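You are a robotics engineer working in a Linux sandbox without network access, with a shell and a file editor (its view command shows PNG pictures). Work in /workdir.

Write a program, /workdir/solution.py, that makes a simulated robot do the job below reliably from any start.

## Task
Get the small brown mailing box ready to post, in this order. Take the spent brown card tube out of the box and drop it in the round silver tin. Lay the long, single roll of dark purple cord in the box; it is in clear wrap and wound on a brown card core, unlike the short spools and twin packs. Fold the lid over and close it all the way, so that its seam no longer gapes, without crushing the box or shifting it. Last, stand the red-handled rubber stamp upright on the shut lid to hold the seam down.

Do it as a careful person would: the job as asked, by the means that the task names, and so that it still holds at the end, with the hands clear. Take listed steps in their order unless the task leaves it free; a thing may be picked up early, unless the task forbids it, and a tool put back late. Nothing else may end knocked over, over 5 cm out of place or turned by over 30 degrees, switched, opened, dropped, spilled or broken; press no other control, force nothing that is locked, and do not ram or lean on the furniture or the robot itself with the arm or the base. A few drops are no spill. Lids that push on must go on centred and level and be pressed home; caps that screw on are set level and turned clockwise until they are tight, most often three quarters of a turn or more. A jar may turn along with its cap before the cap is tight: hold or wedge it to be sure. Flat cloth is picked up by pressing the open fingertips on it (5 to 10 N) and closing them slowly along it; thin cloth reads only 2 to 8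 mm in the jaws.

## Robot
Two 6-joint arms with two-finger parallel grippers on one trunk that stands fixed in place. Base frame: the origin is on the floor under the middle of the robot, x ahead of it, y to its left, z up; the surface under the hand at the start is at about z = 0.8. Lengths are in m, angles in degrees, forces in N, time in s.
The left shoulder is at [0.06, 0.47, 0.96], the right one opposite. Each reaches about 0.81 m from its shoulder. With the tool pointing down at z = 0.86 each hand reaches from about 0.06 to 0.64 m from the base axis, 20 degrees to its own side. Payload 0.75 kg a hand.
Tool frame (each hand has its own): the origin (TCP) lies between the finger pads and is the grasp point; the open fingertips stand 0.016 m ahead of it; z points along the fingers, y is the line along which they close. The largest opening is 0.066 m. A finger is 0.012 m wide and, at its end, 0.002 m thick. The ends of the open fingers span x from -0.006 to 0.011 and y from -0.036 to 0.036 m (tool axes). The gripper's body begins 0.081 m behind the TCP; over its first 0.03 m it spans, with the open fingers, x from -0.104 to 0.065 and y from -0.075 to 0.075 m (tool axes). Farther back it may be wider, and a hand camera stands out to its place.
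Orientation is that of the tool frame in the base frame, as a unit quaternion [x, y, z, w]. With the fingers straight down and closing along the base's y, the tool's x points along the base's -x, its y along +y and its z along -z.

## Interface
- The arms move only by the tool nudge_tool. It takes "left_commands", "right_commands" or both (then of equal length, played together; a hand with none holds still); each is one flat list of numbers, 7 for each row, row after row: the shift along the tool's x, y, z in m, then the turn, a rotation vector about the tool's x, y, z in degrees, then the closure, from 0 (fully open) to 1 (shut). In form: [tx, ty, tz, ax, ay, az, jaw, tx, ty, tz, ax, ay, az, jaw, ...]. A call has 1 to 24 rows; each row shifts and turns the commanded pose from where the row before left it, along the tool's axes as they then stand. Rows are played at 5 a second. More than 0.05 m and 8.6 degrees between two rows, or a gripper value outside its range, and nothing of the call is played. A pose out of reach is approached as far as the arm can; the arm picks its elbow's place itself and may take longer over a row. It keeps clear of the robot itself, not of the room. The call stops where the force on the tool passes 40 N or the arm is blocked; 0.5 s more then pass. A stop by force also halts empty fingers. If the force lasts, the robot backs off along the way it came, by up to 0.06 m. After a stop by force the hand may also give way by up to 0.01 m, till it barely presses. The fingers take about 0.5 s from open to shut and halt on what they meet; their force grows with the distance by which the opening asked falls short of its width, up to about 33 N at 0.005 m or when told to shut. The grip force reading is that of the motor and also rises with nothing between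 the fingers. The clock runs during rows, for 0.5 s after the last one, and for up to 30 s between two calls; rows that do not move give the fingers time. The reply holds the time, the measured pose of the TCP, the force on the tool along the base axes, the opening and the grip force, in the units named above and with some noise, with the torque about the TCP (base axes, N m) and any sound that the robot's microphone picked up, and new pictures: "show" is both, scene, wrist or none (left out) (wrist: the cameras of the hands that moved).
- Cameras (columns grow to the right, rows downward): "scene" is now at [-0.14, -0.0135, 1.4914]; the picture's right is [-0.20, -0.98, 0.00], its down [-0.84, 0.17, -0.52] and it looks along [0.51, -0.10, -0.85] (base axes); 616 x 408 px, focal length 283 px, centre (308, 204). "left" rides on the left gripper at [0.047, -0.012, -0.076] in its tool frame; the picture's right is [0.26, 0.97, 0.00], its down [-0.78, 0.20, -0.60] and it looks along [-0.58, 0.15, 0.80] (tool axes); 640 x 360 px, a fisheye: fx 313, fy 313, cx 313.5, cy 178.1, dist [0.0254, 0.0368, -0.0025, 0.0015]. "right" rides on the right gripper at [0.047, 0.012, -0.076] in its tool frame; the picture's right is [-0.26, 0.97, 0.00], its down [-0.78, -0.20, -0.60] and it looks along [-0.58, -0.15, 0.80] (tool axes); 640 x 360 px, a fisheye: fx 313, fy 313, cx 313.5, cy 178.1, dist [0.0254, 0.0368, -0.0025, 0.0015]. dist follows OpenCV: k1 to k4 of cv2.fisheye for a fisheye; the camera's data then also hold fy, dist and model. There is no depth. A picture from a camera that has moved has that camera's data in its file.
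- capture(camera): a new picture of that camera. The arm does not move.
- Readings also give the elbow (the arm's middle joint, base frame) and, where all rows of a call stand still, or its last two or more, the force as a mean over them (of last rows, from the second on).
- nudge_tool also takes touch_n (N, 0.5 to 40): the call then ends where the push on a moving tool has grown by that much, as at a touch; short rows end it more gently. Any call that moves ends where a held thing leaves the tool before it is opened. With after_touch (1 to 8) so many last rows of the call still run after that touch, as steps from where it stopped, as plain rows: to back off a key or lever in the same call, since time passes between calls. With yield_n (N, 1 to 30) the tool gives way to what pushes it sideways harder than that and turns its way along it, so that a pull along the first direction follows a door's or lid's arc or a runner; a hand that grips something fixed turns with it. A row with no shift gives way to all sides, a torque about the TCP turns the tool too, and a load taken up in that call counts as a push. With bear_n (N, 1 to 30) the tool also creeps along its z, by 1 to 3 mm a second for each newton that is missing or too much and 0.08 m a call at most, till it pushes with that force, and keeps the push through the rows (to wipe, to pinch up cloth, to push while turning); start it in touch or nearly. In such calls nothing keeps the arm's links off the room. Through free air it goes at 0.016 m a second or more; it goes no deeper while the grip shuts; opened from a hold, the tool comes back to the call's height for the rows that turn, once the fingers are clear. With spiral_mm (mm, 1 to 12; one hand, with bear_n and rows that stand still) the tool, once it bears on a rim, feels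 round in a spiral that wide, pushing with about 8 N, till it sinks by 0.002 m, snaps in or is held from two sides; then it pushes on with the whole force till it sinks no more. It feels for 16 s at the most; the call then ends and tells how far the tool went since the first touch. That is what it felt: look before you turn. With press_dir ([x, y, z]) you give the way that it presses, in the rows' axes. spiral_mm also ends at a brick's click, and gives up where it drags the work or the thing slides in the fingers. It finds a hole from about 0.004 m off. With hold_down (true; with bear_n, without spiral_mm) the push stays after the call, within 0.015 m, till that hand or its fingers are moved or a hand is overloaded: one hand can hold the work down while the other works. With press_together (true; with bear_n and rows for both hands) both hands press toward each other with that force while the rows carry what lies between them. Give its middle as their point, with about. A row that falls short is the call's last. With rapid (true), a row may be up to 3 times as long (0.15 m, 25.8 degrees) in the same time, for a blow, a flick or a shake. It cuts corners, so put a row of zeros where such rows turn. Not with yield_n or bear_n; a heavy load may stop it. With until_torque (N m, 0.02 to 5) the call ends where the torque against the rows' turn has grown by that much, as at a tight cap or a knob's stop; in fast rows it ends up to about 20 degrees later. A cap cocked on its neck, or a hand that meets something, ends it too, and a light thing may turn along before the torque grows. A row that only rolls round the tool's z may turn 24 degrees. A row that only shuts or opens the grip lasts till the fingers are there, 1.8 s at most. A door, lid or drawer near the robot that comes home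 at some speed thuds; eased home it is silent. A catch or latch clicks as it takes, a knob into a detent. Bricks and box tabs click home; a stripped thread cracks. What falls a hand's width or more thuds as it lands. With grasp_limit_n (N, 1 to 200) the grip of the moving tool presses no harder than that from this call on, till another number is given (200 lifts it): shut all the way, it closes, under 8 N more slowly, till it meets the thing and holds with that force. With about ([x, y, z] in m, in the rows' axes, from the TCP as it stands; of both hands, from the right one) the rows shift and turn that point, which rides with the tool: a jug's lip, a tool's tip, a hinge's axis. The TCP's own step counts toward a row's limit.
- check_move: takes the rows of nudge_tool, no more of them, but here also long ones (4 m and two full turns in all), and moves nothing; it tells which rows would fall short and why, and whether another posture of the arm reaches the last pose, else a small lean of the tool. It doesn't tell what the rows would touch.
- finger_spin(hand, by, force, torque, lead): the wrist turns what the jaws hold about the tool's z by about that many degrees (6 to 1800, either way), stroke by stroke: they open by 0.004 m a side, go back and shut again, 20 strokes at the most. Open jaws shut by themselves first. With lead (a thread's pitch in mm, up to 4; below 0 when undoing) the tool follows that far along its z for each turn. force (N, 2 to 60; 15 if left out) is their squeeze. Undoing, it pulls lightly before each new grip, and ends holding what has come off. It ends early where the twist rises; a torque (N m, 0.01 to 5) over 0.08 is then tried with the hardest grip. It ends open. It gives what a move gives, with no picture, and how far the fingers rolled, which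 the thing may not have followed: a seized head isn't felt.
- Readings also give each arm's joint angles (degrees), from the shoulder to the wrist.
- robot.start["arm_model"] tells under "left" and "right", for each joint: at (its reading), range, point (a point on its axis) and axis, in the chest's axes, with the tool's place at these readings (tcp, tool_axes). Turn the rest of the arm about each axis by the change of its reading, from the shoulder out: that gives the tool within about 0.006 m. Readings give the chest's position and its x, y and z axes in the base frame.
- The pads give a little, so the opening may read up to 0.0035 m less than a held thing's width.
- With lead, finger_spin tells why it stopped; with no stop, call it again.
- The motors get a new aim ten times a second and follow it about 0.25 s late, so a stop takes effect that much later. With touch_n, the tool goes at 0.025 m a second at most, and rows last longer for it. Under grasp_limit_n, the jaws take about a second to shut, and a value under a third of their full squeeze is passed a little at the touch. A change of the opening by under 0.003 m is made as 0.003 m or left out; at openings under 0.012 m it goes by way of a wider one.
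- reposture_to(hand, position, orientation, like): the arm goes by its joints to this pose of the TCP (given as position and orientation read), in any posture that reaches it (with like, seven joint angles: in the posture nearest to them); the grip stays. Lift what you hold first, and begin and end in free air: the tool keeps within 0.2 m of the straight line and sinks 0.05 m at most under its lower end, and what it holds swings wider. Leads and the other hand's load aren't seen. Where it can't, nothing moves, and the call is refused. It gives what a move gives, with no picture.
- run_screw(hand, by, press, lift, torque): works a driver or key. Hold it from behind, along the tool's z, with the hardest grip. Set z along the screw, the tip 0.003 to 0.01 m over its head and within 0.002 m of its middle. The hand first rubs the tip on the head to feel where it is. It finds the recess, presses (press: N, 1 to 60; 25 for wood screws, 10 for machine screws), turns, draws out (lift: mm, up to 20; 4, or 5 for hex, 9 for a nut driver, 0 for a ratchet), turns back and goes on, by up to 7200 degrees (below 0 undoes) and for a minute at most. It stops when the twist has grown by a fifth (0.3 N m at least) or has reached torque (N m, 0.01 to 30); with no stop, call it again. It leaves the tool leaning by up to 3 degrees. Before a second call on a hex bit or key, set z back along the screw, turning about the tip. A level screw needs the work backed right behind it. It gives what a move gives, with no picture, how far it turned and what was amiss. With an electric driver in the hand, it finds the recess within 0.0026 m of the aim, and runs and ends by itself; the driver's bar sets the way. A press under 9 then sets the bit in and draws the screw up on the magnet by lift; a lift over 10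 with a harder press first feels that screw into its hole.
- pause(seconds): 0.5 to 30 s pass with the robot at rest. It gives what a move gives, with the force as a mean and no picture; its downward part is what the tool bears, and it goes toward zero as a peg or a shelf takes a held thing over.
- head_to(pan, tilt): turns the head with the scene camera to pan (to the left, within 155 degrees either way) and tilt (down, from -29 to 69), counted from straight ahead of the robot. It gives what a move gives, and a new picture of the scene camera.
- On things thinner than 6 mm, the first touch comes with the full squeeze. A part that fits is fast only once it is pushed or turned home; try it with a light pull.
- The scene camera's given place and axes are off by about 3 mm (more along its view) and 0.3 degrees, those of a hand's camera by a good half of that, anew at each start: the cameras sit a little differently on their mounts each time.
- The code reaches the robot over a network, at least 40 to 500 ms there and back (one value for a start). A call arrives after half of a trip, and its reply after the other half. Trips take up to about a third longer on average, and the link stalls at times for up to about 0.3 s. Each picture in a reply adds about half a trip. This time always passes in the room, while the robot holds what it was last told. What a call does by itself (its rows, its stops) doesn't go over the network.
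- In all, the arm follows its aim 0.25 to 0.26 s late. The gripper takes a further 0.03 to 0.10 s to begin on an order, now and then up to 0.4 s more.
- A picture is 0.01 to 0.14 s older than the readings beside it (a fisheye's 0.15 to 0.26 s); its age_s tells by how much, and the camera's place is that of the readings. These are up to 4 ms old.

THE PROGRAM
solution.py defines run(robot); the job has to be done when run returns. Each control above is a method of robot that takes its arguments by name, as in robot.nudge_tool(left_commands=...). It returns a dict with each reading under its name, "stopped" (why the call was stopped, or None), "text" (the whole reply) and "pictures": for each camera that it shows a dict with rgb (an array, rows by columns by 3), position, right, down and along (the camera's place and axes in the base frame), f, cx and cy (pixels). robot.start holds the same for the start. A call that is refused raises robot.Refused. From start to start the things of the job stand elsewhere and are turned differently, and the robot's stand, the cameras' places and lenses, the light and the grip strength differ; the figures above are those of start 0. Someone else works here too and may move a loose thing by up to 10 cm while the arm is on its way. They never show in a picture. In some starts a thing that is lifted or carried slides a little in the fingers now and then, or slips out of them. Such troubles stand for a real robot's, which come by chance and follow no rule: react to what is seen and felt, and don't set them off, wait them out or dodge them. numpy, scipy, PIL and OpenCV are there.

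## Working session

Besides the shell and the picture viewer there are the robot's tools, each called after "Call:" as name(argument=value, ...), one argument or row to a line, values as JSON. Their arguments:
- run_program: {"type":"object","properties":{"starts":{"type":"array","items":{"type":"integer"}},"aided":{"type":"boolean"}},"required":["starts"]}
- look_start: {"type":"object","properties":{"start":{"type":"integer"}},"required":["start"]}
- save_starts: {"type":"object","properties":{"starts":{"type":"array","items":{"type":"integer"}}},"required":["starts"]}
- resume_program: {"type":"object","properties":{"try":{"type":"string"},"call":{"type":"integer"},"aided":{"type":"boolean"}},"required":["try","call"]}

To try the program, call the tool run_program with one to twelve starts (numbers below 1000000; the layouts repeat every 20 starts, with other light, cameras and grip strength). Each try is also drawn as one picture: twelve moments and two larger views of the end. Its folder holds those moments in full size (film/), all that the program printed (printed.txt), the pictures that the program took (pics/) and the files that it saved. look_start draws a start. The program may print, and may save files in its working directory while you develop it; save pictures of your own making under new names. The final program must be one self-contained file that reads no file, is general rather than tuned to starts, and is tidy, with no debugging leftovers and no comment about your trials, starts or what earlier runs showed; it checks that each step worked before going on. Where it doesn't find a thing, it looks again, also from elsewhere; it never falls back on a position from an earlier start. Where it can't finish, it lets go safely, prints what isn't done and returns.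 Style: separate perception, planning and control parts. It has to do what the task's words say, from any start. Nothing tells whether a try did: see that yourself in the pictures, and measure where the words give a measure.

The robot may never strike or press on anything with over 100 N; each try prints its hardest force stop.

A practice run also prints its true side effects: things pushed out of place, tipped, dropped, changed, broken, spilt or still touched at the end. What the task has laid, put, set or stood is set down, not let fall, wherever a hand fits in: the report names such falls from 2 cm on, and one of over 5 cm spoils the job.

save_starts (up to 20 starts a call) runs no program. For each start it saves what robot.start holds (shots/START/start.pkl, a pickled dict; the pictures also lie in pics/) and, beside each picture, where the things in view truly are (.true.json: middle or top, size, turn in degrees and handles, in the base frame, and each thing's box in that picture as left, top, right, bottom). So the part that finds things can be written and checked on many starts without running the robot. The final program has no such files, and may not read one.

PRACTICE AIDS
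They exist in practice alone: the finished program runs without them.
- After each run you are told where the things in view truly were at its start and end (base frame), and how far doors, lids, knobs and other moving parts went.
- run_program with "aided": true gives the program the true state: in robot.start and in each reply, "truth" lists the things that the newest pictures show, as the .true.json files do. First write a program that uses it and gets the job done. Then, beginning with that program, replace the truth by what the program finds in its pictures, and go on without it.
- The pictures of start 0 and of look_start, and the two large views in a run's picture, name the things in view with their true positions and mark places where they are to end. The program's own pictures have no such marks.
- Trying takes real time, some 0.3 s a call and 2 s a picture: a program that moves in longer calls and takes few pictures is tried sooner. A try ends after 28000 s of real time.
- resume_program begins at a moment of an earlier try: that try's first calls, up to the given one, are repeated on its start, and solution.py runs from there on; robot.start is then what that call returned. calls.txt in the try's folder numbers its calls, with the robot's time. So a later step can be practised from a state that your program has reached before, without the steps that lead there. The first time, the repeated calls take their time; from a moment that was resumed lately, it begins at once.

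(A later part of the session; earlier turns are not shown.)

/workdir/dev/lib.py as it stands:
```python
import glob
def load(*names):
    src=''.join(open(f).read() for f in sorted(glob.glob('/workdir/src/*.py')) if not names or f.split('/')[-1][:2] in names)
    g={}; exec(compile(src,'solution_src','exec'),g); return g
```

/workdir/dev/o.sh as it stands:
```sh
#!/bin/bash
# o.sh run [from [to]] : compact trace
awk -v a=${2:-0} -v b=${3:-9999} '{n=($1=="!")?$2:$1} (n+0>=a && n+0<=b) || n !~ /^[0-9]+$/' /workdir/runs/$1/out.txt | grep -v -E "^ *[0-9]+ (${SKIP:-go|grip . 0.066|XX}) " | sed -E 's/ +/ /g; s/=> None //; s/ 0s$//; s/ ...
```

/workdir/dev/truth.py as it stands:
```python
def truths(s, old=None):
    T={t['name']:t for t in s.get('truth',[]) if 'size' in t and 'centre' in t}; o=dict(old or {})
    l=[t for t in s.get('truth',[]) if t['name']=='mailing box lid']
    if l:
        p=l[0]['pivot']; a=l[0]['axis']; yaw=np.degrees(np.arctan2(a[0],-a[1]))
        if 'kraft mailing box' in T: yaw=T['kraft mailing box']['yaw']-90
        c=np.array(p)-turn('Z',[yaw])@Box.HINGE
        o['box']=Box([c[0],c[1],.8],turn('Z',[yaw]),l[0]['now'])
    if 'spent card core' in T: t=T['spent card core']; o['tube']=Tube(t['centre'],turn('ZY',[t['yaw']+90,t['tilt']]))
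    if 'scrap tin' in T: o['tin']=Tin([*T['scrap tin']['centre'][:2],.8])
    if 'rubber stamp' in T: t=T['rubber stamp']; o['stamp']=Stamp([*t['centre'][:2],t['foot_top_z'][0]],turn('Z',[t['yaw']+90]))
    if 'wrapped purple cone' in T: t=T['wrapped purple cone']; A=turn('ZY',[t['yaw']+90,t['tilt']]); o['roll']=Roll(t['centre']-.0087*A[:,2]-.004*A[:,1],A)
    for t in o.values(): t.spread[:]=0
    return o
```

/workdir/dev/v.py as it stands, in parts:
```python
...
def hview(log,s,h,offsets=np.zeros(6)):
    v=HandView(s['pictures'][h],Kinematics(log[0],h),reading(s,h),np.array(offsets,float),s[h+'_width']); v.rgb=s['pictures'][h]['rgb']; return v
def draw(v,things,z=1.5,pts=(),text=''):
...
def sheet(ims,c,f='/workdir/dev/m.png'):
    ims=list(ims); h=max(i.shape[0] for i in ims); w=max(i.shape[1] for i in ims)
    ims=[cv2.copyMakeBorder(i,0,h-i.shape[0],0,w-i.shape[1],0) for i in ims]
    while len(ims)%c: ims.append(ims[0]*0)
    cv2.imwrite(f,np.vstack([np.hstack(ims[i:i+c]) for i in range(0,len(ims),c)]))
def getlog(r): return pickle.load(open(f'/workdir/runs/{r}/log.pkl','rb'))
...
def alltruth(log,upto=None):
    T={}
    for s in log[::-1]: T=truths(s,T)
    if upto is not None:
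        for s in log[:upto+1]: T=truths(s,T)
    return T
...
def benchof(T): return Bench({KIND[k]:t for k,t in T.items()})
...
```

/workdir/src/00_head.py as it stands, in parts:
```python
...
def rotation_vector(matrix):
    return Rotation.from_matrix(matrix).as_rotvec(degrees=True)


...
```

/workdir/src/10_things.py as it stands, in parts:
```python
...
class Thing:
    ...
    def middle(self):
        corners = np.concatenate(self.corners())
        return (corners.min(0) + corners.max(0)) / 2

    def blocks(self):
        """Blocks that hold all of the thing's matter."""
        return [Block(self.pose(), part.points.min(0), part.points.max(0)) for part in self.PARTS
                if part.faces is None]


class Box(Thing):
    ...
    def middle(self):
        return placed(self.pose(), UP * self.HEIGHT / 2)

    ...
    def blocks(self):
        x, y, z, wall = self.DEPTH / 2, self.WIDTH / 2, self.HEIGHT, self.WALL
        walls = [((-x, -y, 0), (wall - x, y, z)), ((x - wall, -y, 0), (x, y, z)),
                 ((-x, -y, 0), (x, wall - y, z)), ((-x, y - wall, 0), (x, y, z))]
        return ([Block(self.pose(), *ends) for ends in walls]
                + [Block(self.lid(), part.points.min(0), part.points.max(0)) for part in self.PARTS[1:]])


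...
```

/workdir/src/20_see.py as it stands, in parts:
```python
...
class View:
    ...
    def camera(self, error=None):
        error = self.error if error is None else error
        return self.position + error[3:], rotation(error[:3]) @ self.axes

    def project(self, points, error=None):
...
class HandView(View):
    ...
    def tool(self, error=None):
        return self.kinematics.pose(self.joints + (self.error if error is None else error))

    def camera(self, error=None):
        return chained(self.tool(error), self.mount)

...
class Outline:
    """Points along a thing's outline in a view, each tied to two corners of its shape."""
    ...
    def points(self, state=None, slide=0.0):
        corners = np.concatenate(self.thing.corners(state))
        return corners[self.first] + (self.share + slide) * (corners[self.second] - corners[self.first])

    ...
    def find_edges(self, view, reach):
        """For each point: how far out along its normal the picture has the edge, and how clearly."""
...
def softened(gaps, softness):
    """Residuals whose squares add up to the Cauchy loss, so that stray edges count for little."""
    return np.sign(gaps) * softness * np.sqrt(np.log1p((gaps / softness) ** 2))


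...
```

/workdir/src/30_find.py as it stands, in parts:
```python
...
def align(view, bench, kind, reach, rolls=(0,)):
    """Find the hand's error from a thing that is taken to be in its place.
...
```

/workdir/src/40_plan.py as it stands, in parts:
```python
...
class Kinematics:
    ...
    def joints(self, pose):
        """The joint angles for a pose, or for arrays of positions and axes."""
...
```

View /workdir/dev/m.png

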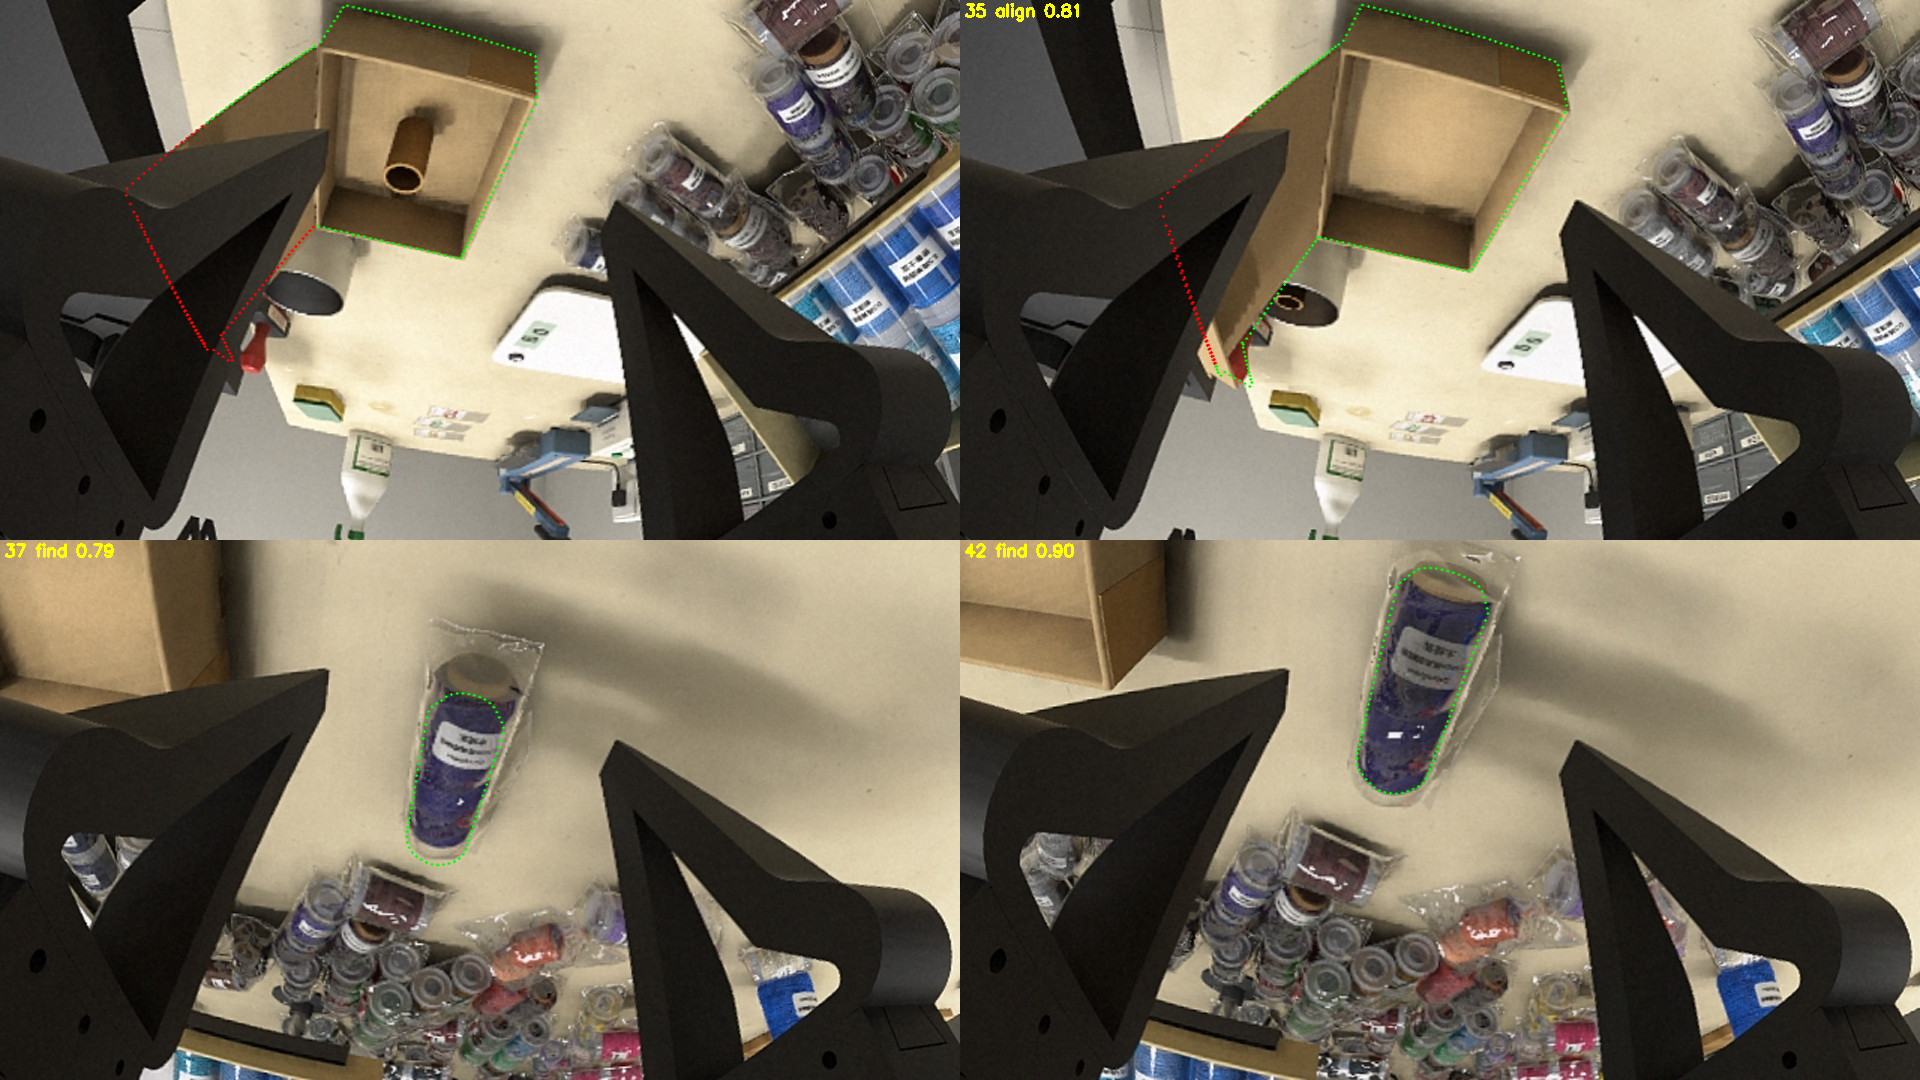

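```bash
cd /workdir/dev; cat > q7.py <<'E'
from v import *
ims=[]
for r,i in (('006_start1',26),('013_start1',35)):
  log=getlog(r); B=benchof(alltruth(log,i))
  for mode in (0,1):
    v=hview(log,log[i],'left'); v.spread=np.array([1.2,1.2,1.5,2,2,3.]); S=align(v,B,Box,.03,(-8,-4,0,4,8))
    v.error=S.error if mode else np.array([ 0.6,-0.9,0.9,-0.4,-0.5,1.1])
    if mode or r[:3]=='013': ims.append(draw(v,[B[Box],B[Tin],B[Stamp]],2,pts=[(.32,-.6,.816),(.55,-.565,.801),(.54,-.645,.801),(.544,-.255,.819)])[:620,200:840])
    print(log[i]['left_joint angles'],v.joints.round(1), log[i]['chest position'])
sheet(ims,3)
E
python3 q7.py
```

```text
[39.4, 19.7, 0.0, 82.8, 16.5, 65.7, -55.6] [-39.3 -59.1  71.7 -16.6  65.6  55.7] [0.0, -0.0002, 0.9602]
[39.4, 19.7, 0.0, 82.8, 16.5, 65.7, -55.6] [-39.3 -59.1  71.7 -16.6  65.6  55.7] [0.0, -0.0002, 0.9602]
[43.1, 17.3, 0.0, 88.9, 16.4, 60.9, -52.9] [-43.1 -61.6  77.9 -16.5  60.7  52.8] [0.0, -0.0002, 0.9602]
[43.1, 17.3, 0.0, 88.9, 16.4, 60.9, -52.9] [-43.1 -61.6  77.9 -16.5  60.7  52.8] [0.0, -0.0002, 0.9602]
```

View /workdir/dev/m.png

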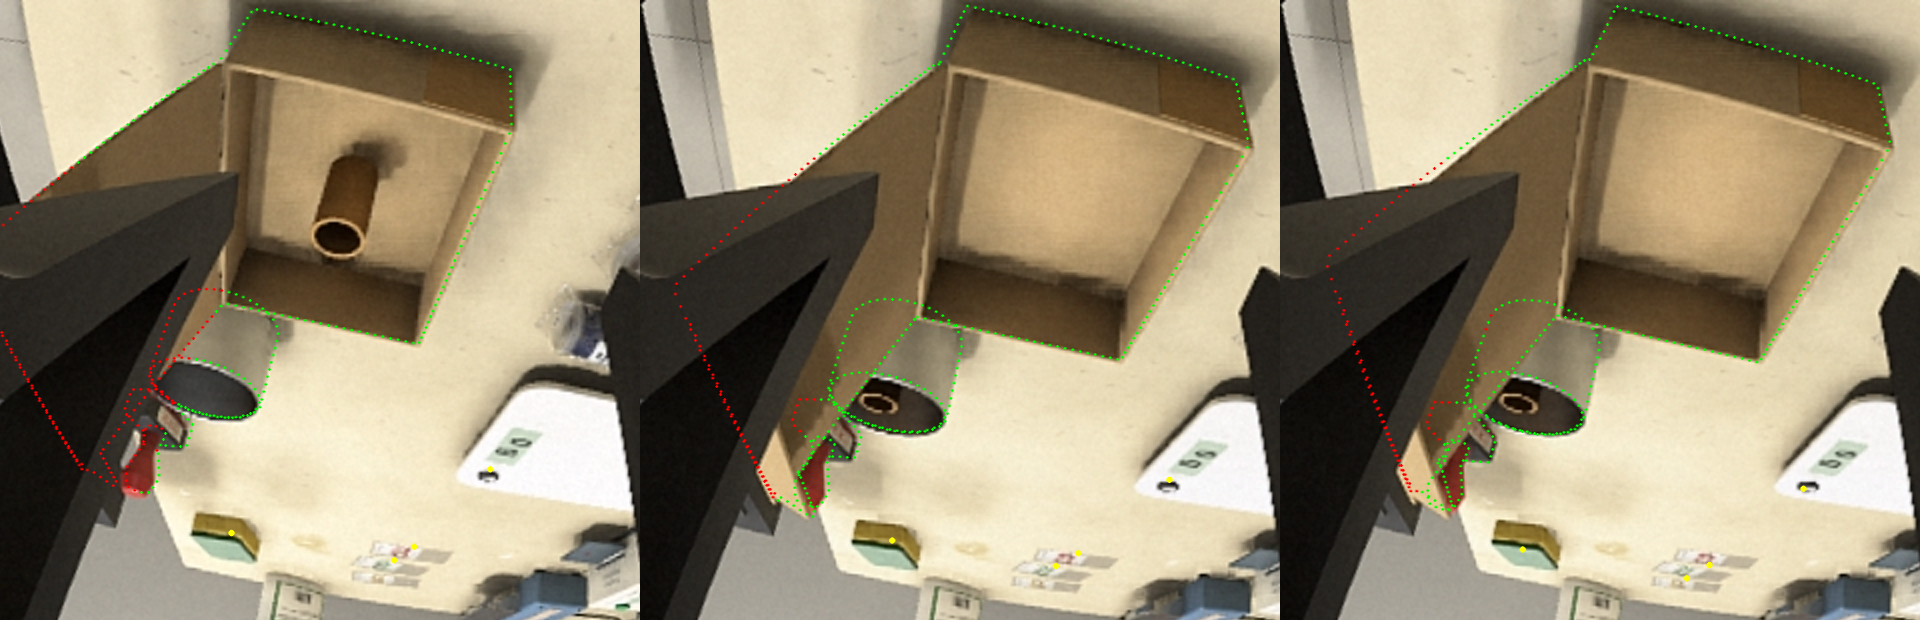

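```bash
cd /workdir/dev; cat > q8.py <<'E'
from v import *
def multi(views,Bs,e,reaches=(5,4,3,2,2)):
    for reach in reaches:
        O=[]
        for v,B in zip(views,Bs):
          v.error=e
          for k in (Box,Tube,Tin,Stamp):
            t=B[k]; v.screens=[b for o in B.values() if o is not t for b in o.blocks()]
            o=Outline(v,t); off,cl=o.find_edges(v,reach); O.append((v,o.points(),o,o.pixels+off[:,None]*o.normals,cl*(cl>.2)))
        f=lambda x: np.concatenate([c*softened(((v.project(P,x)-tg)*o.normals).sum(1),reach/4) for v,P,o,tg,c in O]+[x/5])
        e=least_squares(f,e).x
    for v in views: v.screens=[]
    return e
R={}
for r in ('006_start0','006_start1','006_start2','006_start5'):
  log=getlog(r)
  for h in ('left','right'):
    V,Bs,E,I=[],[],[],[]
    for i,s in enumerate(log):
      if i and h in s['pictures']:
        B=benchof(alltruth(log,i)); v=hview(log,s,h); d=np.linalg.norm(B[Box].middle()-v.camera()[0]); px=v.project(B[Box].middle())
        if not(0.17<d<.32 and 200<px[0]<440 and 30<px[1]<260): continue
        v.spread=np.array([1.2,1.2,1.5,2,2,3.]); S=align(v,B,Box,.03,(-8,-4,0,4,8)); V.append(v); Bs.append(B); E.append(S.error); I.append(i)
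    e=multi(V,Bs,np.median(E,0)); R[r,h]=(e,I); v=V[0]; z=np.zeros(6)
    print(r,h,e.round(1),'tcp',((v.tool(e)[0]-v.tool(z)[0])*1e3).round(1),'rot',rotation_vector(v.tool(e)[1]@v.tool(z)[1].T).round(1),'single dz',[int(round(1e3*(v.tool(x)[0]-v.tool(e)[0])[2])) for v,x in zip(V,E)],flush=True)
pickle.dump(R,open('ref.pkl','wb'))
E
timeout 550 python3 q8.py; ./o.sh 013_start8 0 70
```

```text
006_start0 left [-0.4  0.5 -0.8  1.2  1.5 -3.6] tcp [-1.7  1.1 -1.4] rot [1.6 1.3 2.3] single dz [-3, -2, -2, 1, -1, -1, -1, 0, -2]
006_start0 right [ 0.5 -1.7  2.4 -0.2 -3.1  5.4] tcp [-2.3  1.1  2.5] rot [ 1.3 -0.1 -5.4] single dz [0, 0, -2, 0, 2, 2, 0, 13, 0]
006_start1 left [ 0.  -1.1  1.1  0.3 -0.6 -0.4] tcp [-1.5  3.1  3. ] rot [-0.1 -0.5  0.5] single dz [0, -1, -1, 0, 0, -6, -1, 1, -1]
006_start1 right [ 0.2 -0.1 -0.2 -0.5  0.1  1. ] tcp [-0.1  0.9  2. ] rot [-0.2 -0.1 -0.6] single dz [-1, -1, -1, 1, 0, -8, 0, 1, -2]
006_start2 left [ 0.  -0.8  0.4 -0.5 -0.6 -2.7] tcp [-0.3 -1.2  5.7] rot [-1.   0.4  2.9] single dz [-1, -1, -1, 2, 0, -7, -1, 0, -3]
006_start2 right [ 0.1 -0.  -0.3 -0.7  0.7  0.9] tcp [-0.6 -1.4  0.5] rot [-0.7  0.2 -0.4] single dz [-1, -1, -3, 1, -2, -5, 0, 1, -2]
006_start5 left [ 0.4 -0.1  0.  -0.1  0.5 -0.3] tcp [0.2 3.  0.5] rot [0.1 0.5 0.5] single dz [1, -1, -2, 1, -1, 3, 1, 1, -1]
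006_start5 right [ 1.7 -0.8  1.  -3.2 -2.4 -1.5] tcp [-2.5  6.4  1.5] rot [-0.5 -4.3  2.8] single dz [1, 0, 0, -1, 0, 1, -1, -1]
 1 travel L ([.22 .45 1.05] <0,0,0>)
 2 travel R ([.22 -.45 1.05] <0,0,0>)
 3 find => S(.90 Box[.3799 .1031] yaw .6 lid 109.4) 1s
 3 find => S(.82 Tin[.4314 -.1645 .8] z[0 -0 1])
 3 find => S(.88 Stamp[.2568 -.2187 .7999] z[-0 0 1]) 5s
 3 find => S(.76 Roll[.4212 .2715 .8151] z[1 -0 -0]) 1s
 4 travel R ([.381 -.006 .955] <91,20,0>)
 4 grip R .066 at [.3761 -.0017 .9523] w.066 F[-13 -17 -3]
 5 align => S(.94 Box[.38 .103] yaw 1.6 lid 109.0) d[-8 2 3] e[.9 -.4 -.1 -.4 .7 .5] 1s
 5 find => S(.89 Tube[.3802 .1035 .8252] z[.01 .01 1]) d[0 -0 -0] e[.9 -.3 -.1 -.4 .7 .5] 1s
 5 plan_move => T(12.4 R ([.383 .096 .845] <120,42,-8>) -> ([.435 -.161 .86] <45,10,0>) Tin) 3s
 6 grip R .038 at [.3683 .003 .9559] w.038 F[-11 -14 -4]
 7 travel R ([.391 .071 .875] <120,42,-8>)
 7 settle R ([.391 .071 .875] <120,42,-8>) .004 => True at [.3906 .0722 .8731] w.038 F[-10 -10 3]
 8 align => S(.97 Tube[.3802 .1035 .8252] z[.01 .01 1]) d[-1 -1 -5] e[1 -0 .1 -.7 .7 .3]
 11 settle R ([.388 .08 .864] <120,42,-8>) => True at [.3875 .0779 .8556] w.038 F[18 19 -3]
 14 settle R ([.383 .096 .845] <120,42,-8>) => True at [.3828 .0965 .8448] w.038 F[6 8 1]
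 15 grip R 0 6.000 at [.3824 .0949 .8428] w.022 F[-13 -14 2]
 16 rise R .025 => True at [.3817 .0927 .8551] w.022 F[-4 -3 -8]
 16 pick R Tube ([.383 .096 .845] <120,42,-8>) .007 => True
 18 travel R ([.433 -.163 .92] <45,10,0>)
 19 find_in_hand Tube[.0053 -0 .019] z[-.67 0 -.74] => S(.99 Tube[.0052 -.0015 .0191] z[-.65 -.01 -.76]) 1s
 19 align => S(.65 Tin[.4317 -.1647 .8] z[0 -0 1]) d[-5 4 5] e[1.4 -.6 -.1 .2 1.7 .2]
 22 settle R ([.432 -.162 .914] <45,10,0>) => True at [.4322 -.1611 .9147] w.022 F[-14 -11 -3]
 23 lower R ([.432 -.162 .865] <45,10,0>) => True
 24 grip R .034 at [.4293 -.1612 .8641] w.034 F[3 3 1]
 25 rise R .086 => True at [.429 -.1616 .9443] w.034 F[-2 -1 -8]
 25 put R <45,10,0> => True 1s
 26 travel R ([.395 -.201 .928] <45,10,0>)
 27 grip R .066 at [.3951 -.2024 .9277] w.066 F[-1 -2 -1]
 28 align => S(.59 Tin[.4318 -.1644 .8] z[0 -0 1]) d[0 0 0] e[1.7 -.7 0 -.6 1.4 -.3]
 28 find => S(.36 Tube[.4131 -.1759 .8251] z[-0 -0 1]) d[-0 -0 -0] e[1.7 -.7 .1 -.6 1.4 -.3] 1s
 29 travel R ([.22 -.45 1.05] <0,0,0>)
 30 find => S(.75 Tube[.2833 -.4568 .8115] z[.83 .56 -0]) 1s
 31 travel R ([.245 -.457 .905] <0,2,0>)
 31 grip R .066 at [.2452 -.4531 .9046] w.066 F[0 2 7]
 32 find => S(.46 Tube[.2928 -.4611 .8116] z[.95 .31 -0]) d[0 0 -0] e[1.7 -.7 .1 -.6 1.3 -.3] 1s
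 33 find => S(.67 Tube[.2629 -.2244 .8115] z[-.86 .52 -0]) 1s
 34 travel R ([.225 -.27 .894] <50,15,0>)
 34 grip R .066 at [.2269 -.2673 .898] w.066 F[-6 -8 1]
 35 find => S(.28 Tube[.2038 -.1924 .8115] z[.15 .99 0]) d[0 0 0] e[1.7 -.8 0 -.6 1.4 -.3] 1s
 36 find => S(.79 Tube[.2588 -.3692 .8115] z[.88 .48 -0]) 1s
 37 travel R ([.225 -.389 .905] <30,2,0>)
 37 grip R .066 at [.2239 -.3872 .9054] w.066 F[10 7 -1]
 38 find => S(.38 Tube[.2852 -.4777 .8116] z[-.29 .96 0]) d[-0 -0 -0] e[1.7 -.7 .1 -.6 1.4 -.3] 1s
 39 travel R ([.328 -.308 .986] <31,15,0>)
 39 grip R .066 at [.3281 -.3092 .9853] w.066 F[-9 -6 -4]
 40 find => S(.53 Tube[.5388 -.4499 .8114] z[-.88 .48 -0]) d[0 0 0] e[1.7 -.8 0 -.6 1.4 -.3] 2s
 41 travel R ([.465 -.45 .881] <0,26,0>)
 41 grip R .066 at [.4634 -.4484 .8767] w.066 F[3 0 7]
 42 find => S(.26 Tube[.6031 -.4478 .821] z[.01 -0 1]) d[0 0 0] e[1.7 -.8 0 -.6 1.3 -.3] 2s
 43 travel R ([.349 -.174 .986] <46,15,0>)
 43 grip R .066 at [.3517 -.1732 .988] w.066 F[-0 -2 -10]
 44 find => S(.78 Tube[.4354 -.156 .8155] z[.63 .78 -.01]) d[0 0 1] e[1.7 -.8 0 -.6 1.3 -.3] 2s
 45 travel R ([.387 -.202 .923] <40,15,0>)
 45 grip R .066 at [.3869 -.2035 .9238] w.066 F[1 3 7]
 46 align => S(.65 Tin[.4322 -.1642 .8] z[0 -0 1]) d[-0 0 0] e[1.8 -.9 .2 -.9 1.2 -.6]
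 46 find => S(.86 Tube[.4358 -.1544 .8155] z[.63 .78 -.01]) d[0 0 0] e[1.8 -.9 .2 -.9 1.1 -.6] 1s
 47 travel R ([.22 -.45 1.05] <0,0,0>)
 48 travel L ([.377 .212 .955] <-88,20,0>)
 48 grip L .066 at [.3765 .2087 .9552] w.066 F[-8 7 0]
 49 align => S(.86 Box[.3801 .103] yaw .2 lid 11.0) d[-9 9 -1] e[-.1 -.8 .9 1.5 2.1 -.7] 1s
 50 travel L ([.37 .271 .903] <0,10,0>)
 50 grip L .066 at [.3677 .2717 .8987] w.066 F[15 -10 -2]
 51 find => S(.89 Roll[.4268 .2774 .8149] z[-1 -0 0]) d[1 -0 2] e[-.1 -1 .7 1.6 2.1 -.7] 1s
 51 plan_move => T(9.1 L ([.427 .277 .821] <0,2,0>) -> ([.374 .103 .827] <-89,2,-16>) Box)
 51 grip L .066 at [.3675 .2717 .8987] w.066 F[13 -8 -2]
 52 travel L ([.425 .277 .861] <0,2,0>)
 52 settle L ([.425 .277 .861] <0,2,0>) .004 => True at [.4264 .276 .8638] w.066 F[-14 6 -1]
 53 align => S(.86 Roll[.4271 .2773 .8149] z[-1 -.01 0]) d[-1 1 4] e[-.1 -1.3 .7 1.6 3 -.5]
 54 settle L ([.426 .277 .846] <0,2,0>) => True at [.4258 .2786 .8467] w.066 F[3 -0 7]
 56 bear_down L .024 3 at [.4265 .277 .8234] w.066 F[1 1 7]
 56 feel_floor L .8 => True at [.4265 .277 .8173] w.066 F[1 1 7]
 58 grip L 0 12.000 at [.4245 .2783 .8174] w.043 F[7 -4 -0]
 59 rise L .025 => True at [.4196 .2804 .8321] w.043 F[-1 -0 -11]
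 59 pick L Roll ([.427 .277 .821] <0,2,0>) .007 => True
 60 travel L ([.373 .105 .886] <-89,1,-16>)
 61 find_in_hand Roll[-.0023 -0 .0025] z[1 -0 -.03] => S(.83 Roll[-.0057 -.0056 .0064] z[1 .03 -.02])
 61 align => S(.25 Box[.3802 .1028] yaw .0 lid 11.0) d[-3 2 3] e[-0 -1 .9 1.2 3.2 -.7]
 62 find => S(.81 Box[.3809 .1033] yaw .3 lid 11.3)
 62 unmoved Box => True
 66 settle L ([.377 .109 .882] <-88,0,-16>) => True at [.3774 .1081 .8827] w.043 F[-2 2 -1]
 67 lower L ([.377 .109 .827] <-88,0,-16>) => True
 68 grip L .051 at [.375 .1091 .8305] w.050 F[-7 5 12]
 69 rise L .078 => True at [.3751 .1097 .8986] w.051 F[-1 1 -9]
 69 put L <-89,2,-16> => True 1s
 70 travel L ([.38 .212 .955] <-90,20,0>)
The box is ready to post.
```

```bash
cd /workdir && wc -l src/*.py && cat dev/mk.sh dev/o.sh dev/ed.py && cat src/00_head.py src/10_things.py
```

```text
  103 src/00_head.py
  229 src/10_things.py
  246 src/20_see.py
   96 src/30_find.py
  301 src/40_plan.py
  125 src/50_control.py
  331 src/60_job.py
 1431 total
#!/bin/bash
# mk.sh [extras] -> traced solution.py ; mk.sh final -> clean
cd /workdir
if [ "$1" = final ]; then cat src/*.py > solution.py; else cat src/*.py dev/trace.py "$@" dev/rec.py > solution.py; fi
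python3 -m py_compile solution.py && wc -l solution.py
#!/bin/bash
# o.sh run [from [to]] : compact trace
awk -v a=${2:-0} -v b=${3:-9999} '{n=($1=="!")?$2:$1} (n+0>=a && n+0<=b) || n !~ /^[0-9]+$/' /workdir/runs/$1/out.txt | grep -v -E "^ *[0-9]+ (${SKIP:-go|grip . 0.066|XX}) " | sed -E 's/ +/ /g; s/=> None //; s/ 0s$//; s/\[ /[/g; s/ \]/]/g; s/0\.([0-9])/.\1/g; s/\. / /g; s/\.\]/]/g; s/left/L/g; s/right/R/g' | cut -c1-170
def sub(f,*pairs):
    f='/workdir/src/'+[x for x in __import__('os').listdir('/workdir/src') if x.startswith(f)][0] if len(f)==2 else f
    s=open(f).read()
    for a,b in pairs:
        assert s.count(a)==1,(f,a,s.count(a))
        s=s.replace(a,b)
    open(f,'w').write(s)
"""Pack a mailing box: card tube into the tin, cord roll into the box, lid shut, stamp on top.

Perception fits the outlines of the things' shapes to the pictures, which also gives the error
of each hand's pose readings. Planning picks poses and routes that are in reach and clear of the
things. Control plays them on the soft arms. The job ties these together and checks every step.
Lengths are in metres and angles in degrees; a pose is a pair (position, rotation matrix).
"""
import copy
import functools
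import itertools
from collections import namedtuple

import cv2
import numpy as np
from scipy.optimize import least_squares
from scipy.spatial.transform import Rotation

# ======================================================================== geometry

TABLE = 0.8
WORK_AREA = np.array([[0.17, -0.55], [0.6, 0.55]])
UP = np.array([0.0, 0.0, 1.0])


def rotation(vector):
    return cv2.Rodrigues(np.radians(vector, dtype=float))[0]


def turn(axes, angles):
    """Turns about the named axes, each as the turns before it have left it."""
    return functools.reduce(np.matmul, [rotation([angle * (axis == name) for name in "XYZ"])
                                        for axis, angle in zip(axes, angles)])


def rotation_vector(matrix):
    return Rotation.from_matrix(matrix).as_rotvec(degrees=True)


def unit(vectors):
    return vectors / (np.linalg.norm(vectors, axis=-1, keepdims=True) + 1e-12)


def swing(start, end):
    """The least rotation that takes one direction to another, or an array of such."""
    angle = np.arccos((start * end).sum(-1, keepdims=True).clip(-1, 1))
    return Rotation.from_rotvec(unit(np.cross(start, end)) * angle).as_matrix()


def degrees_between(axes, other):
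    return np.linalg.norm(rotation_vector(axes.T @ other))


def attitude(yaw, lean=0.0, side=0.0):
    """Tool axes with the fingers down, then tipped ahead by lean and to the left by side."""
    return turn("ZYX", [yaw, -lean, side]) @ np.diag([-1.0, 1.0, -1.0])


def moved(pose, shift):
    return pose[0] + shift, pose[1]


def placed(pose, points):
    return pose[0] + np.asarray(points) @ pose[1].T


def inverse(pose):
    return -pose[0] @ pose[1], pose[1].T


def chained(outer, inner):
    """The pose of what has the inner pose in the frame of the outer one."""
    return placed(outer, inner[0]), outer[1] @ inner[1]


def between(start, end, step, degrees):
    """Poses on the straight way to end, at most step and degrees apart; start is left out."""
    shift, twist = end[0] - start[0], rotation_vector(start[1].T @ end[1])
    count = int(max(1, np.ceil(np.linalg.norm(shift) / step), np.ceil(np.linalg.norm(twist) / degrees)))
    return [(start[0] + shift * k / count, start[1] @ rotation(twist * k / count)) for k in range(1, count + 1)]


def cuboid(xs, ys, zs):
    return np.array(list(itertools.product(xs, ys, zs)), float)


def edge_points(corners, count):
    """Points on the lines between all pairs of corners."""
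    return np.concatenate([np.linspace(a, b, count) for a, b in itertools.combinations(corners, 2)])


def grid(reach, step):
    """Offsets on a square grid, up to reach from its middle."""
    line = np.arange(-(reach // step), reach // step + 1) * step
    points = np.stack(np.meshgrid(line, line), -1).reshape(-1, 2)
    return points[np.linalg.norm(points, axis=1) <= reach + step / 2]


def lathe(profile, count=32):
    """Points of a body of revolution about z, from (radius, height) pairs."""
    angles = np.linspace(0, 2 * np.pi, count, endpoint=False)
    return np.array([[r * np.cos(a), r * np.sin(a), z] for r, z in profile for a in angles])


# ======================================================================== the things

# A tone is a weighted sum of the logarithms of red, green and blue. It is higher inside a part
# than around it, by about 1 across a clear edge, whatever the exposure and the colour cast.
KRAFT = np.array([0.6, 0.0, -1.0]) / 0.3
DEEP_BROWN = np.array([0.75, 0.0, -1.0]) / 0.3
RED = np.array([1.0, -1.0, 0.0]) / 0.7
DARK = np.array([-1.0, -1.0, -1.0]) / 2.0
DARK_PURPLE = np.array([-0.72, -0.72, 0.65]) / 0.45
BLUE = np.array([0.0, -1.0, 1.0]) / 0.33
MAGENTA = np.array([1.0, -2.0, 1.0]) / 0.33
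STEEL = np.array([-1.0, 0.0, 0.85]) / 0.25
SHADE = np.array([-1.0, -1.0, -1.0]) / 0.7

# A convex part: its corner points, its tone, and the thing's other parts that hide its outline.
# A flat one shows only from the side that it faces.
Part = namedtuple("Part", "points tone hidden_by faces", defaults=((), None))
# A cuboid between two opposite corners, which are given in the frame of its pose.
Block = namedtuple("Block", "pose low high")


def lying(height, yaws, spin=0.0, dip=0.0):
    """Stances with the thing's z level or dipping, one for each yaw."""
    return [(height, turn("ZYZ", [yaw, 90 + dip, spin])) for yaw in yaws]


class Thing:
    """A known shape. Its state is its position and a rotation vector that is added to its axes;
    spread tells how far off each of these numbers may be."""

    NAME, PARTS = "", ()
    STANCES = ()          # the ways in which it can rest: the height of its origin, and its axes
    STEP = 0.004          # the spacing of the places at which it is looked for
    HUES = ()             # tones that its first part must show against what lies around it
    GRAIN = 0.0           # finer detail than this only disturbs the fit of its outline

    def __init__(self, position=np.zeros(3), axes=np.eye(3)):
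        self.state, self.axes = np.r_[position, 0.0, 0.0, 0.0], axes
        self.spread = np.zeros(6)

    def at(self, position, axes):
        """A copy in another pose."""
        other = copy.deepcopy(self)
        other.state[:6], other.axes = np.r_[position, 0.0, 0.0, 0.0], axes
        return other

    def pose(self, state=None):
        state = self.state if state is None else state
        return state[:3].copy(), rotation(state[3:6]) @ self.axes

    def corners(self, state=None):
        pose = self.pose(state)
        return [placed(pose, part.points) for part in self.PARTS]

    def middle(self):
        corners = np.concatenate(self.corners())
        return (corners.min(0) + corners.max(0)) / 2

    def blocks(self):
        """Blocks that hold all of the thing's matter."""
        return [Block(self.pose(), part.points.min(0), part.points.max(0)) for part in self.PARTS
                if part.faces is None]


class Box(Thing):
    """Its x runs from the hinge to the seam; the lid's angle is a seventh number of its state."""

    NAME, STEP = "mailing box", 0.008
    DEPTH, WIDTH, HEIGHT, FLOOR, WALL = 0.104, 0.14, 0.042, 0.004, 0.003
    HINGE = np.array([-DEPTH / 2, 0.0, HEIGHT + 0.001])
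    PARTS = (Part(cuboid((-DEPTH / 2, DEPTH / 2), (-WIDTH / 2, WIDTH / 2), (0, HEIGHT)), KRAFT, (1, 2)),
             Part(cuboid((0, 0.1075), (-WIDTH / 2, WIDTH / 2), (-0.001, 0.001)), KRAFT, (0, 2)),
             Part(cuboid((0.1055, 0.1075), (-0.059, 0.059), (-0.02, 0)), KRAFT, (0, 1)))
    STANCES = [(0.0, turn("Z", [yaw])) for yaw in range(-84, 85, 12)]

    def __init__(self, position=np.zeros(3), axes=np.eye(3), angle=110.0):
        super().__init__(position, axes)
        self.state, self.spread = np.r_[self.state, angle], np.zeros(7)

    @property
    def angle(self):
        return self.state[6]

    def opened(self, angle):
        return Box(*self.pose(), angle)

    def lid(self, state=None):
        """The lid's frame: at the hinge, x along the lid and z out of its top."""
        state = self.state if state is None else state
        return chained(self.pose(state), (self.HINGE, rotation([0, -state[6], 0])))

    def corners(self, state=None):
        frames = self.pose(state), self.lid(state), self.lid(state)
        return [placed(frame, part.points) for frame, part in zip(frames, self.PARTS)]

    def middle(self):
        return placed(self.pose(), UP * self.HEIGHT / 2)

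    def inset(self, points):
        """How far inside the walls the points lie, seen from above."""
        local = abs(placed(inverse(self.pose()), points))
        return np.minimum(self.DEPTH / 2 - local[..., 0], self.WIDTH / 2 - local[..., 1]) - self.WALL

    def blocks(self):
        x, y, z, wall = self.DEPTH / 2, self.WIDTH / 2, self.HEIGHT, self.WALL
        walls = [((-x, -y, 0), (wall - x, y, z)), ((x - wall, -y, 0), (x, y, z)),
                 ((-x, -y, 0), (x, wall - y, z)), ((-x, y - wall, 0), (x, y, z))]
        return ([Block(self.pose(), *ends) for ends in walls]
                + [Block(self.lid(), part.points.min(0), part.points.max(0)) for part in self.PARTS[1:]])


class Tin(Thing):
    NAME, RADIUS, HEIGHT, FLOOR = "tin", 0.036, 0.05, 0.004
    PARTS = (Part(lathe([(RADIUS - 0.001, HEIGHT)]), STEEL),
             Part(lathe([(RADIUS, 0), (RADIUS, HEIGHT)]), SHADE))
    STANCES = [(0.0, np.eye(3))]

    def inset(self, points):
        return self.RADIUS - 0.002 - np.linalg.norm(points[..., :2] - self.state[:2], axis=-1)

    def blocks(self):
        return [Block((self.state[:3], turn("Z", [angle])), (self.RADIUS - 0.002, -0.01, 0),
                      (self.RADIUS, 0.01, self.HEIGHT)) for angle in range(0, 360, 30)]


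class Portable(Thing):
    """A thing that is round about its z where the fingers take it."""

    OPENING = 0.066       # of the fingers as they come to it
    SQUEEZE = 0.0         # in newtons
    WIDTH = 0.0           # what the opening reads with it in the fingers
    WIDTHS = (0.0, 0.0)   # and the least and the most that it may read
    SLACK = 0.012         # how much the fingers open to let go of it
    SKEW = 4.0            # how far the fingers may have to turn it as they close
    PITCHES = (0, -15, 15, -35, 35)   # turns in the fingers that are tried when it is looked at there

    def handle(self):
        """Where to take it, in its own frame."""
        return np.zeros(3)

    def stops(self):
        """Stances in which it may be put down on the way: its first one, and its present one turned round."""
        position, axes = self.pose()
        height = position[2] - np.concatenate(self.corners())[:, 2].min()
        return self.STANCES[:1] + [(height, turn("Z", [yaw]) @ axes) for yaw in (0, 70, -70) if abs(axes[2, 2]) < 0.5]


class Tube(Portable):
    NAME, RADIUS, LENGTH = "card tube", 0.0115, 0.042
    PARTS = (Part(lathe([(RADIUS, -LENGTH / 2), (RADIUS, LENGTH / 2)]), DEEP_BROWN),
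             Part(lathe([(RADIUS - 0.002, LENGTH / 2)]), SHADE, faces=UP),
             Part(lathe([(RADIUS - 0.002, -LENGTH / 2)]), SHADE, faces=-UP))
    STANCES = [(LENGTH / 2, np.eye(3))] + lying(RADIUS, range(0, 180, 20))
    OPENING, SQUEEZE, WIDTH, WIDTHS = 0.038, 6.0, 0.023, (0.012, 0.03)

    @property
    def SKEW(self):
        return 4.0 + 21.0 * abs(self.pose()[1][2, 2])

    def handle(self):
        return UP * 0.012 * self.pose()[1][2, 2]


class Roll(Portable):
    NAME, RADIUS, LENGTH, GRAIN = "roll of cord", 0.0152, 0.086, 0.0014
    PARTS = (Part(lathe([(0.011, -LENGTH / 2), (RADIUS, -0.037), (RADIUS, 0.037), (0.011, LENGTH / 2)]),
                  DARK_PURPLE),)
    HUES = (BLUE, MAGENTA)
    STANCES = lying(RADIUS, range(0, 180, 12))
    WRAP = np.array([0.018, 0.018, 0.054])
    SQUEEZE, WIDTH, WIDTHS, SLACK, PITCHES = 12.0, 0.042, (0.02, 0.052), 0.008, (0,)

    def blocks(self):
        return [Block(self.pose(), -self.WRAP, self.WRAP)]


class Stamp(Portable):
    NAME = "stamp"
    PARTS = (Part(lathe([(0.0065, 0.0395), (0.0136, 0.062), (0.0137, 0.065), (0.0101, 0.0764), (0.004, 0.078)]),
                  RED, (1,)),
             Part(lathe([(0.0087, 0.024), (0.0085, 0.03), (0.0065, 0.0395)]), RED, (0,)),
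             Part(cuboid((-0.0145, 0.0145), (-0.03, 0.03), (0.002, 0.0235)), DARK, (0, 1)))
    HUES = (RED * 1.5,)
    STANCES = ([(0.0, turn("Z", [yaw])) for yaw in range(0, 180, 15)]
               + lying(0.0145, range(0, 360, 15)) + lying(0.032, range(0, 360, 15), 90, 12))
    SQUEEZE, WIDTH, WIDTHS, SLACK = 20.0, 0.026, (0.008, 0.033), 0.032

    def handle(self):
        return UP * 0.063


class Bench(dict):
    """The things, each under its class, as they were last seen."""

    # The top, which a fingertip may come close to, and the back of the bench with its stock.
    FIXTURES = [Block((np.zeros(3), np.eye(3)), (-1, -1, 0), (1, 1, TABLE - 0.008)),
                Block((np.zeros(3), np.eye(3)), (0.565, -1, TABLE + 0.06), (1, 1, TABLE + 0.22))]

    def others(self, *kinds):
        return [thing for kind, thing in self.items() if kind not in kinds]

    def blocks(self, *left_out):
        return self.FIXTURES + [block for thing in self.others(*left_out) for block in thing.blocks()]

    def holder(self, point):
        """The kind of container that the point is in or over, if any."""
        return next((kind for kind in (Tin, Box) if self[kind].inset(point) > -0.005), None)

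    def admits(self, thing):
        """Whether the thing could be where it is without passing through a wall."""
        for container in self.others(type(thing), Tube, Roll, Stamp):
            points = np.concatenate(thing.corners())
            insets = container.inset(points[points[:, 2] < TABLE + container.HEIGHT - 0.005])
            if len(insets) and insets.min() < -0.005 and insets.max() > 0.004:
                return False
        return True

    def floor(self, points, kind):
        """The height at which a thing of that kind would come to rest under each point."""
        heights = np.full(np.shape(points)[:-1], TABLE)
        if issubclass(kind, Portable):
            if Box in self:
                top = Box.FLOOR if self[Box].angle > 30 else Box.HEIGHT + 0.002
                heights = np.where(self[Box].inset(points) > 0, TABLE + top, heights)
            if Tin in self:
                heights = np.where(self[Tin].inset(points) > 0, TABLE + Tin.FLOOR, heights)
        return heights
```

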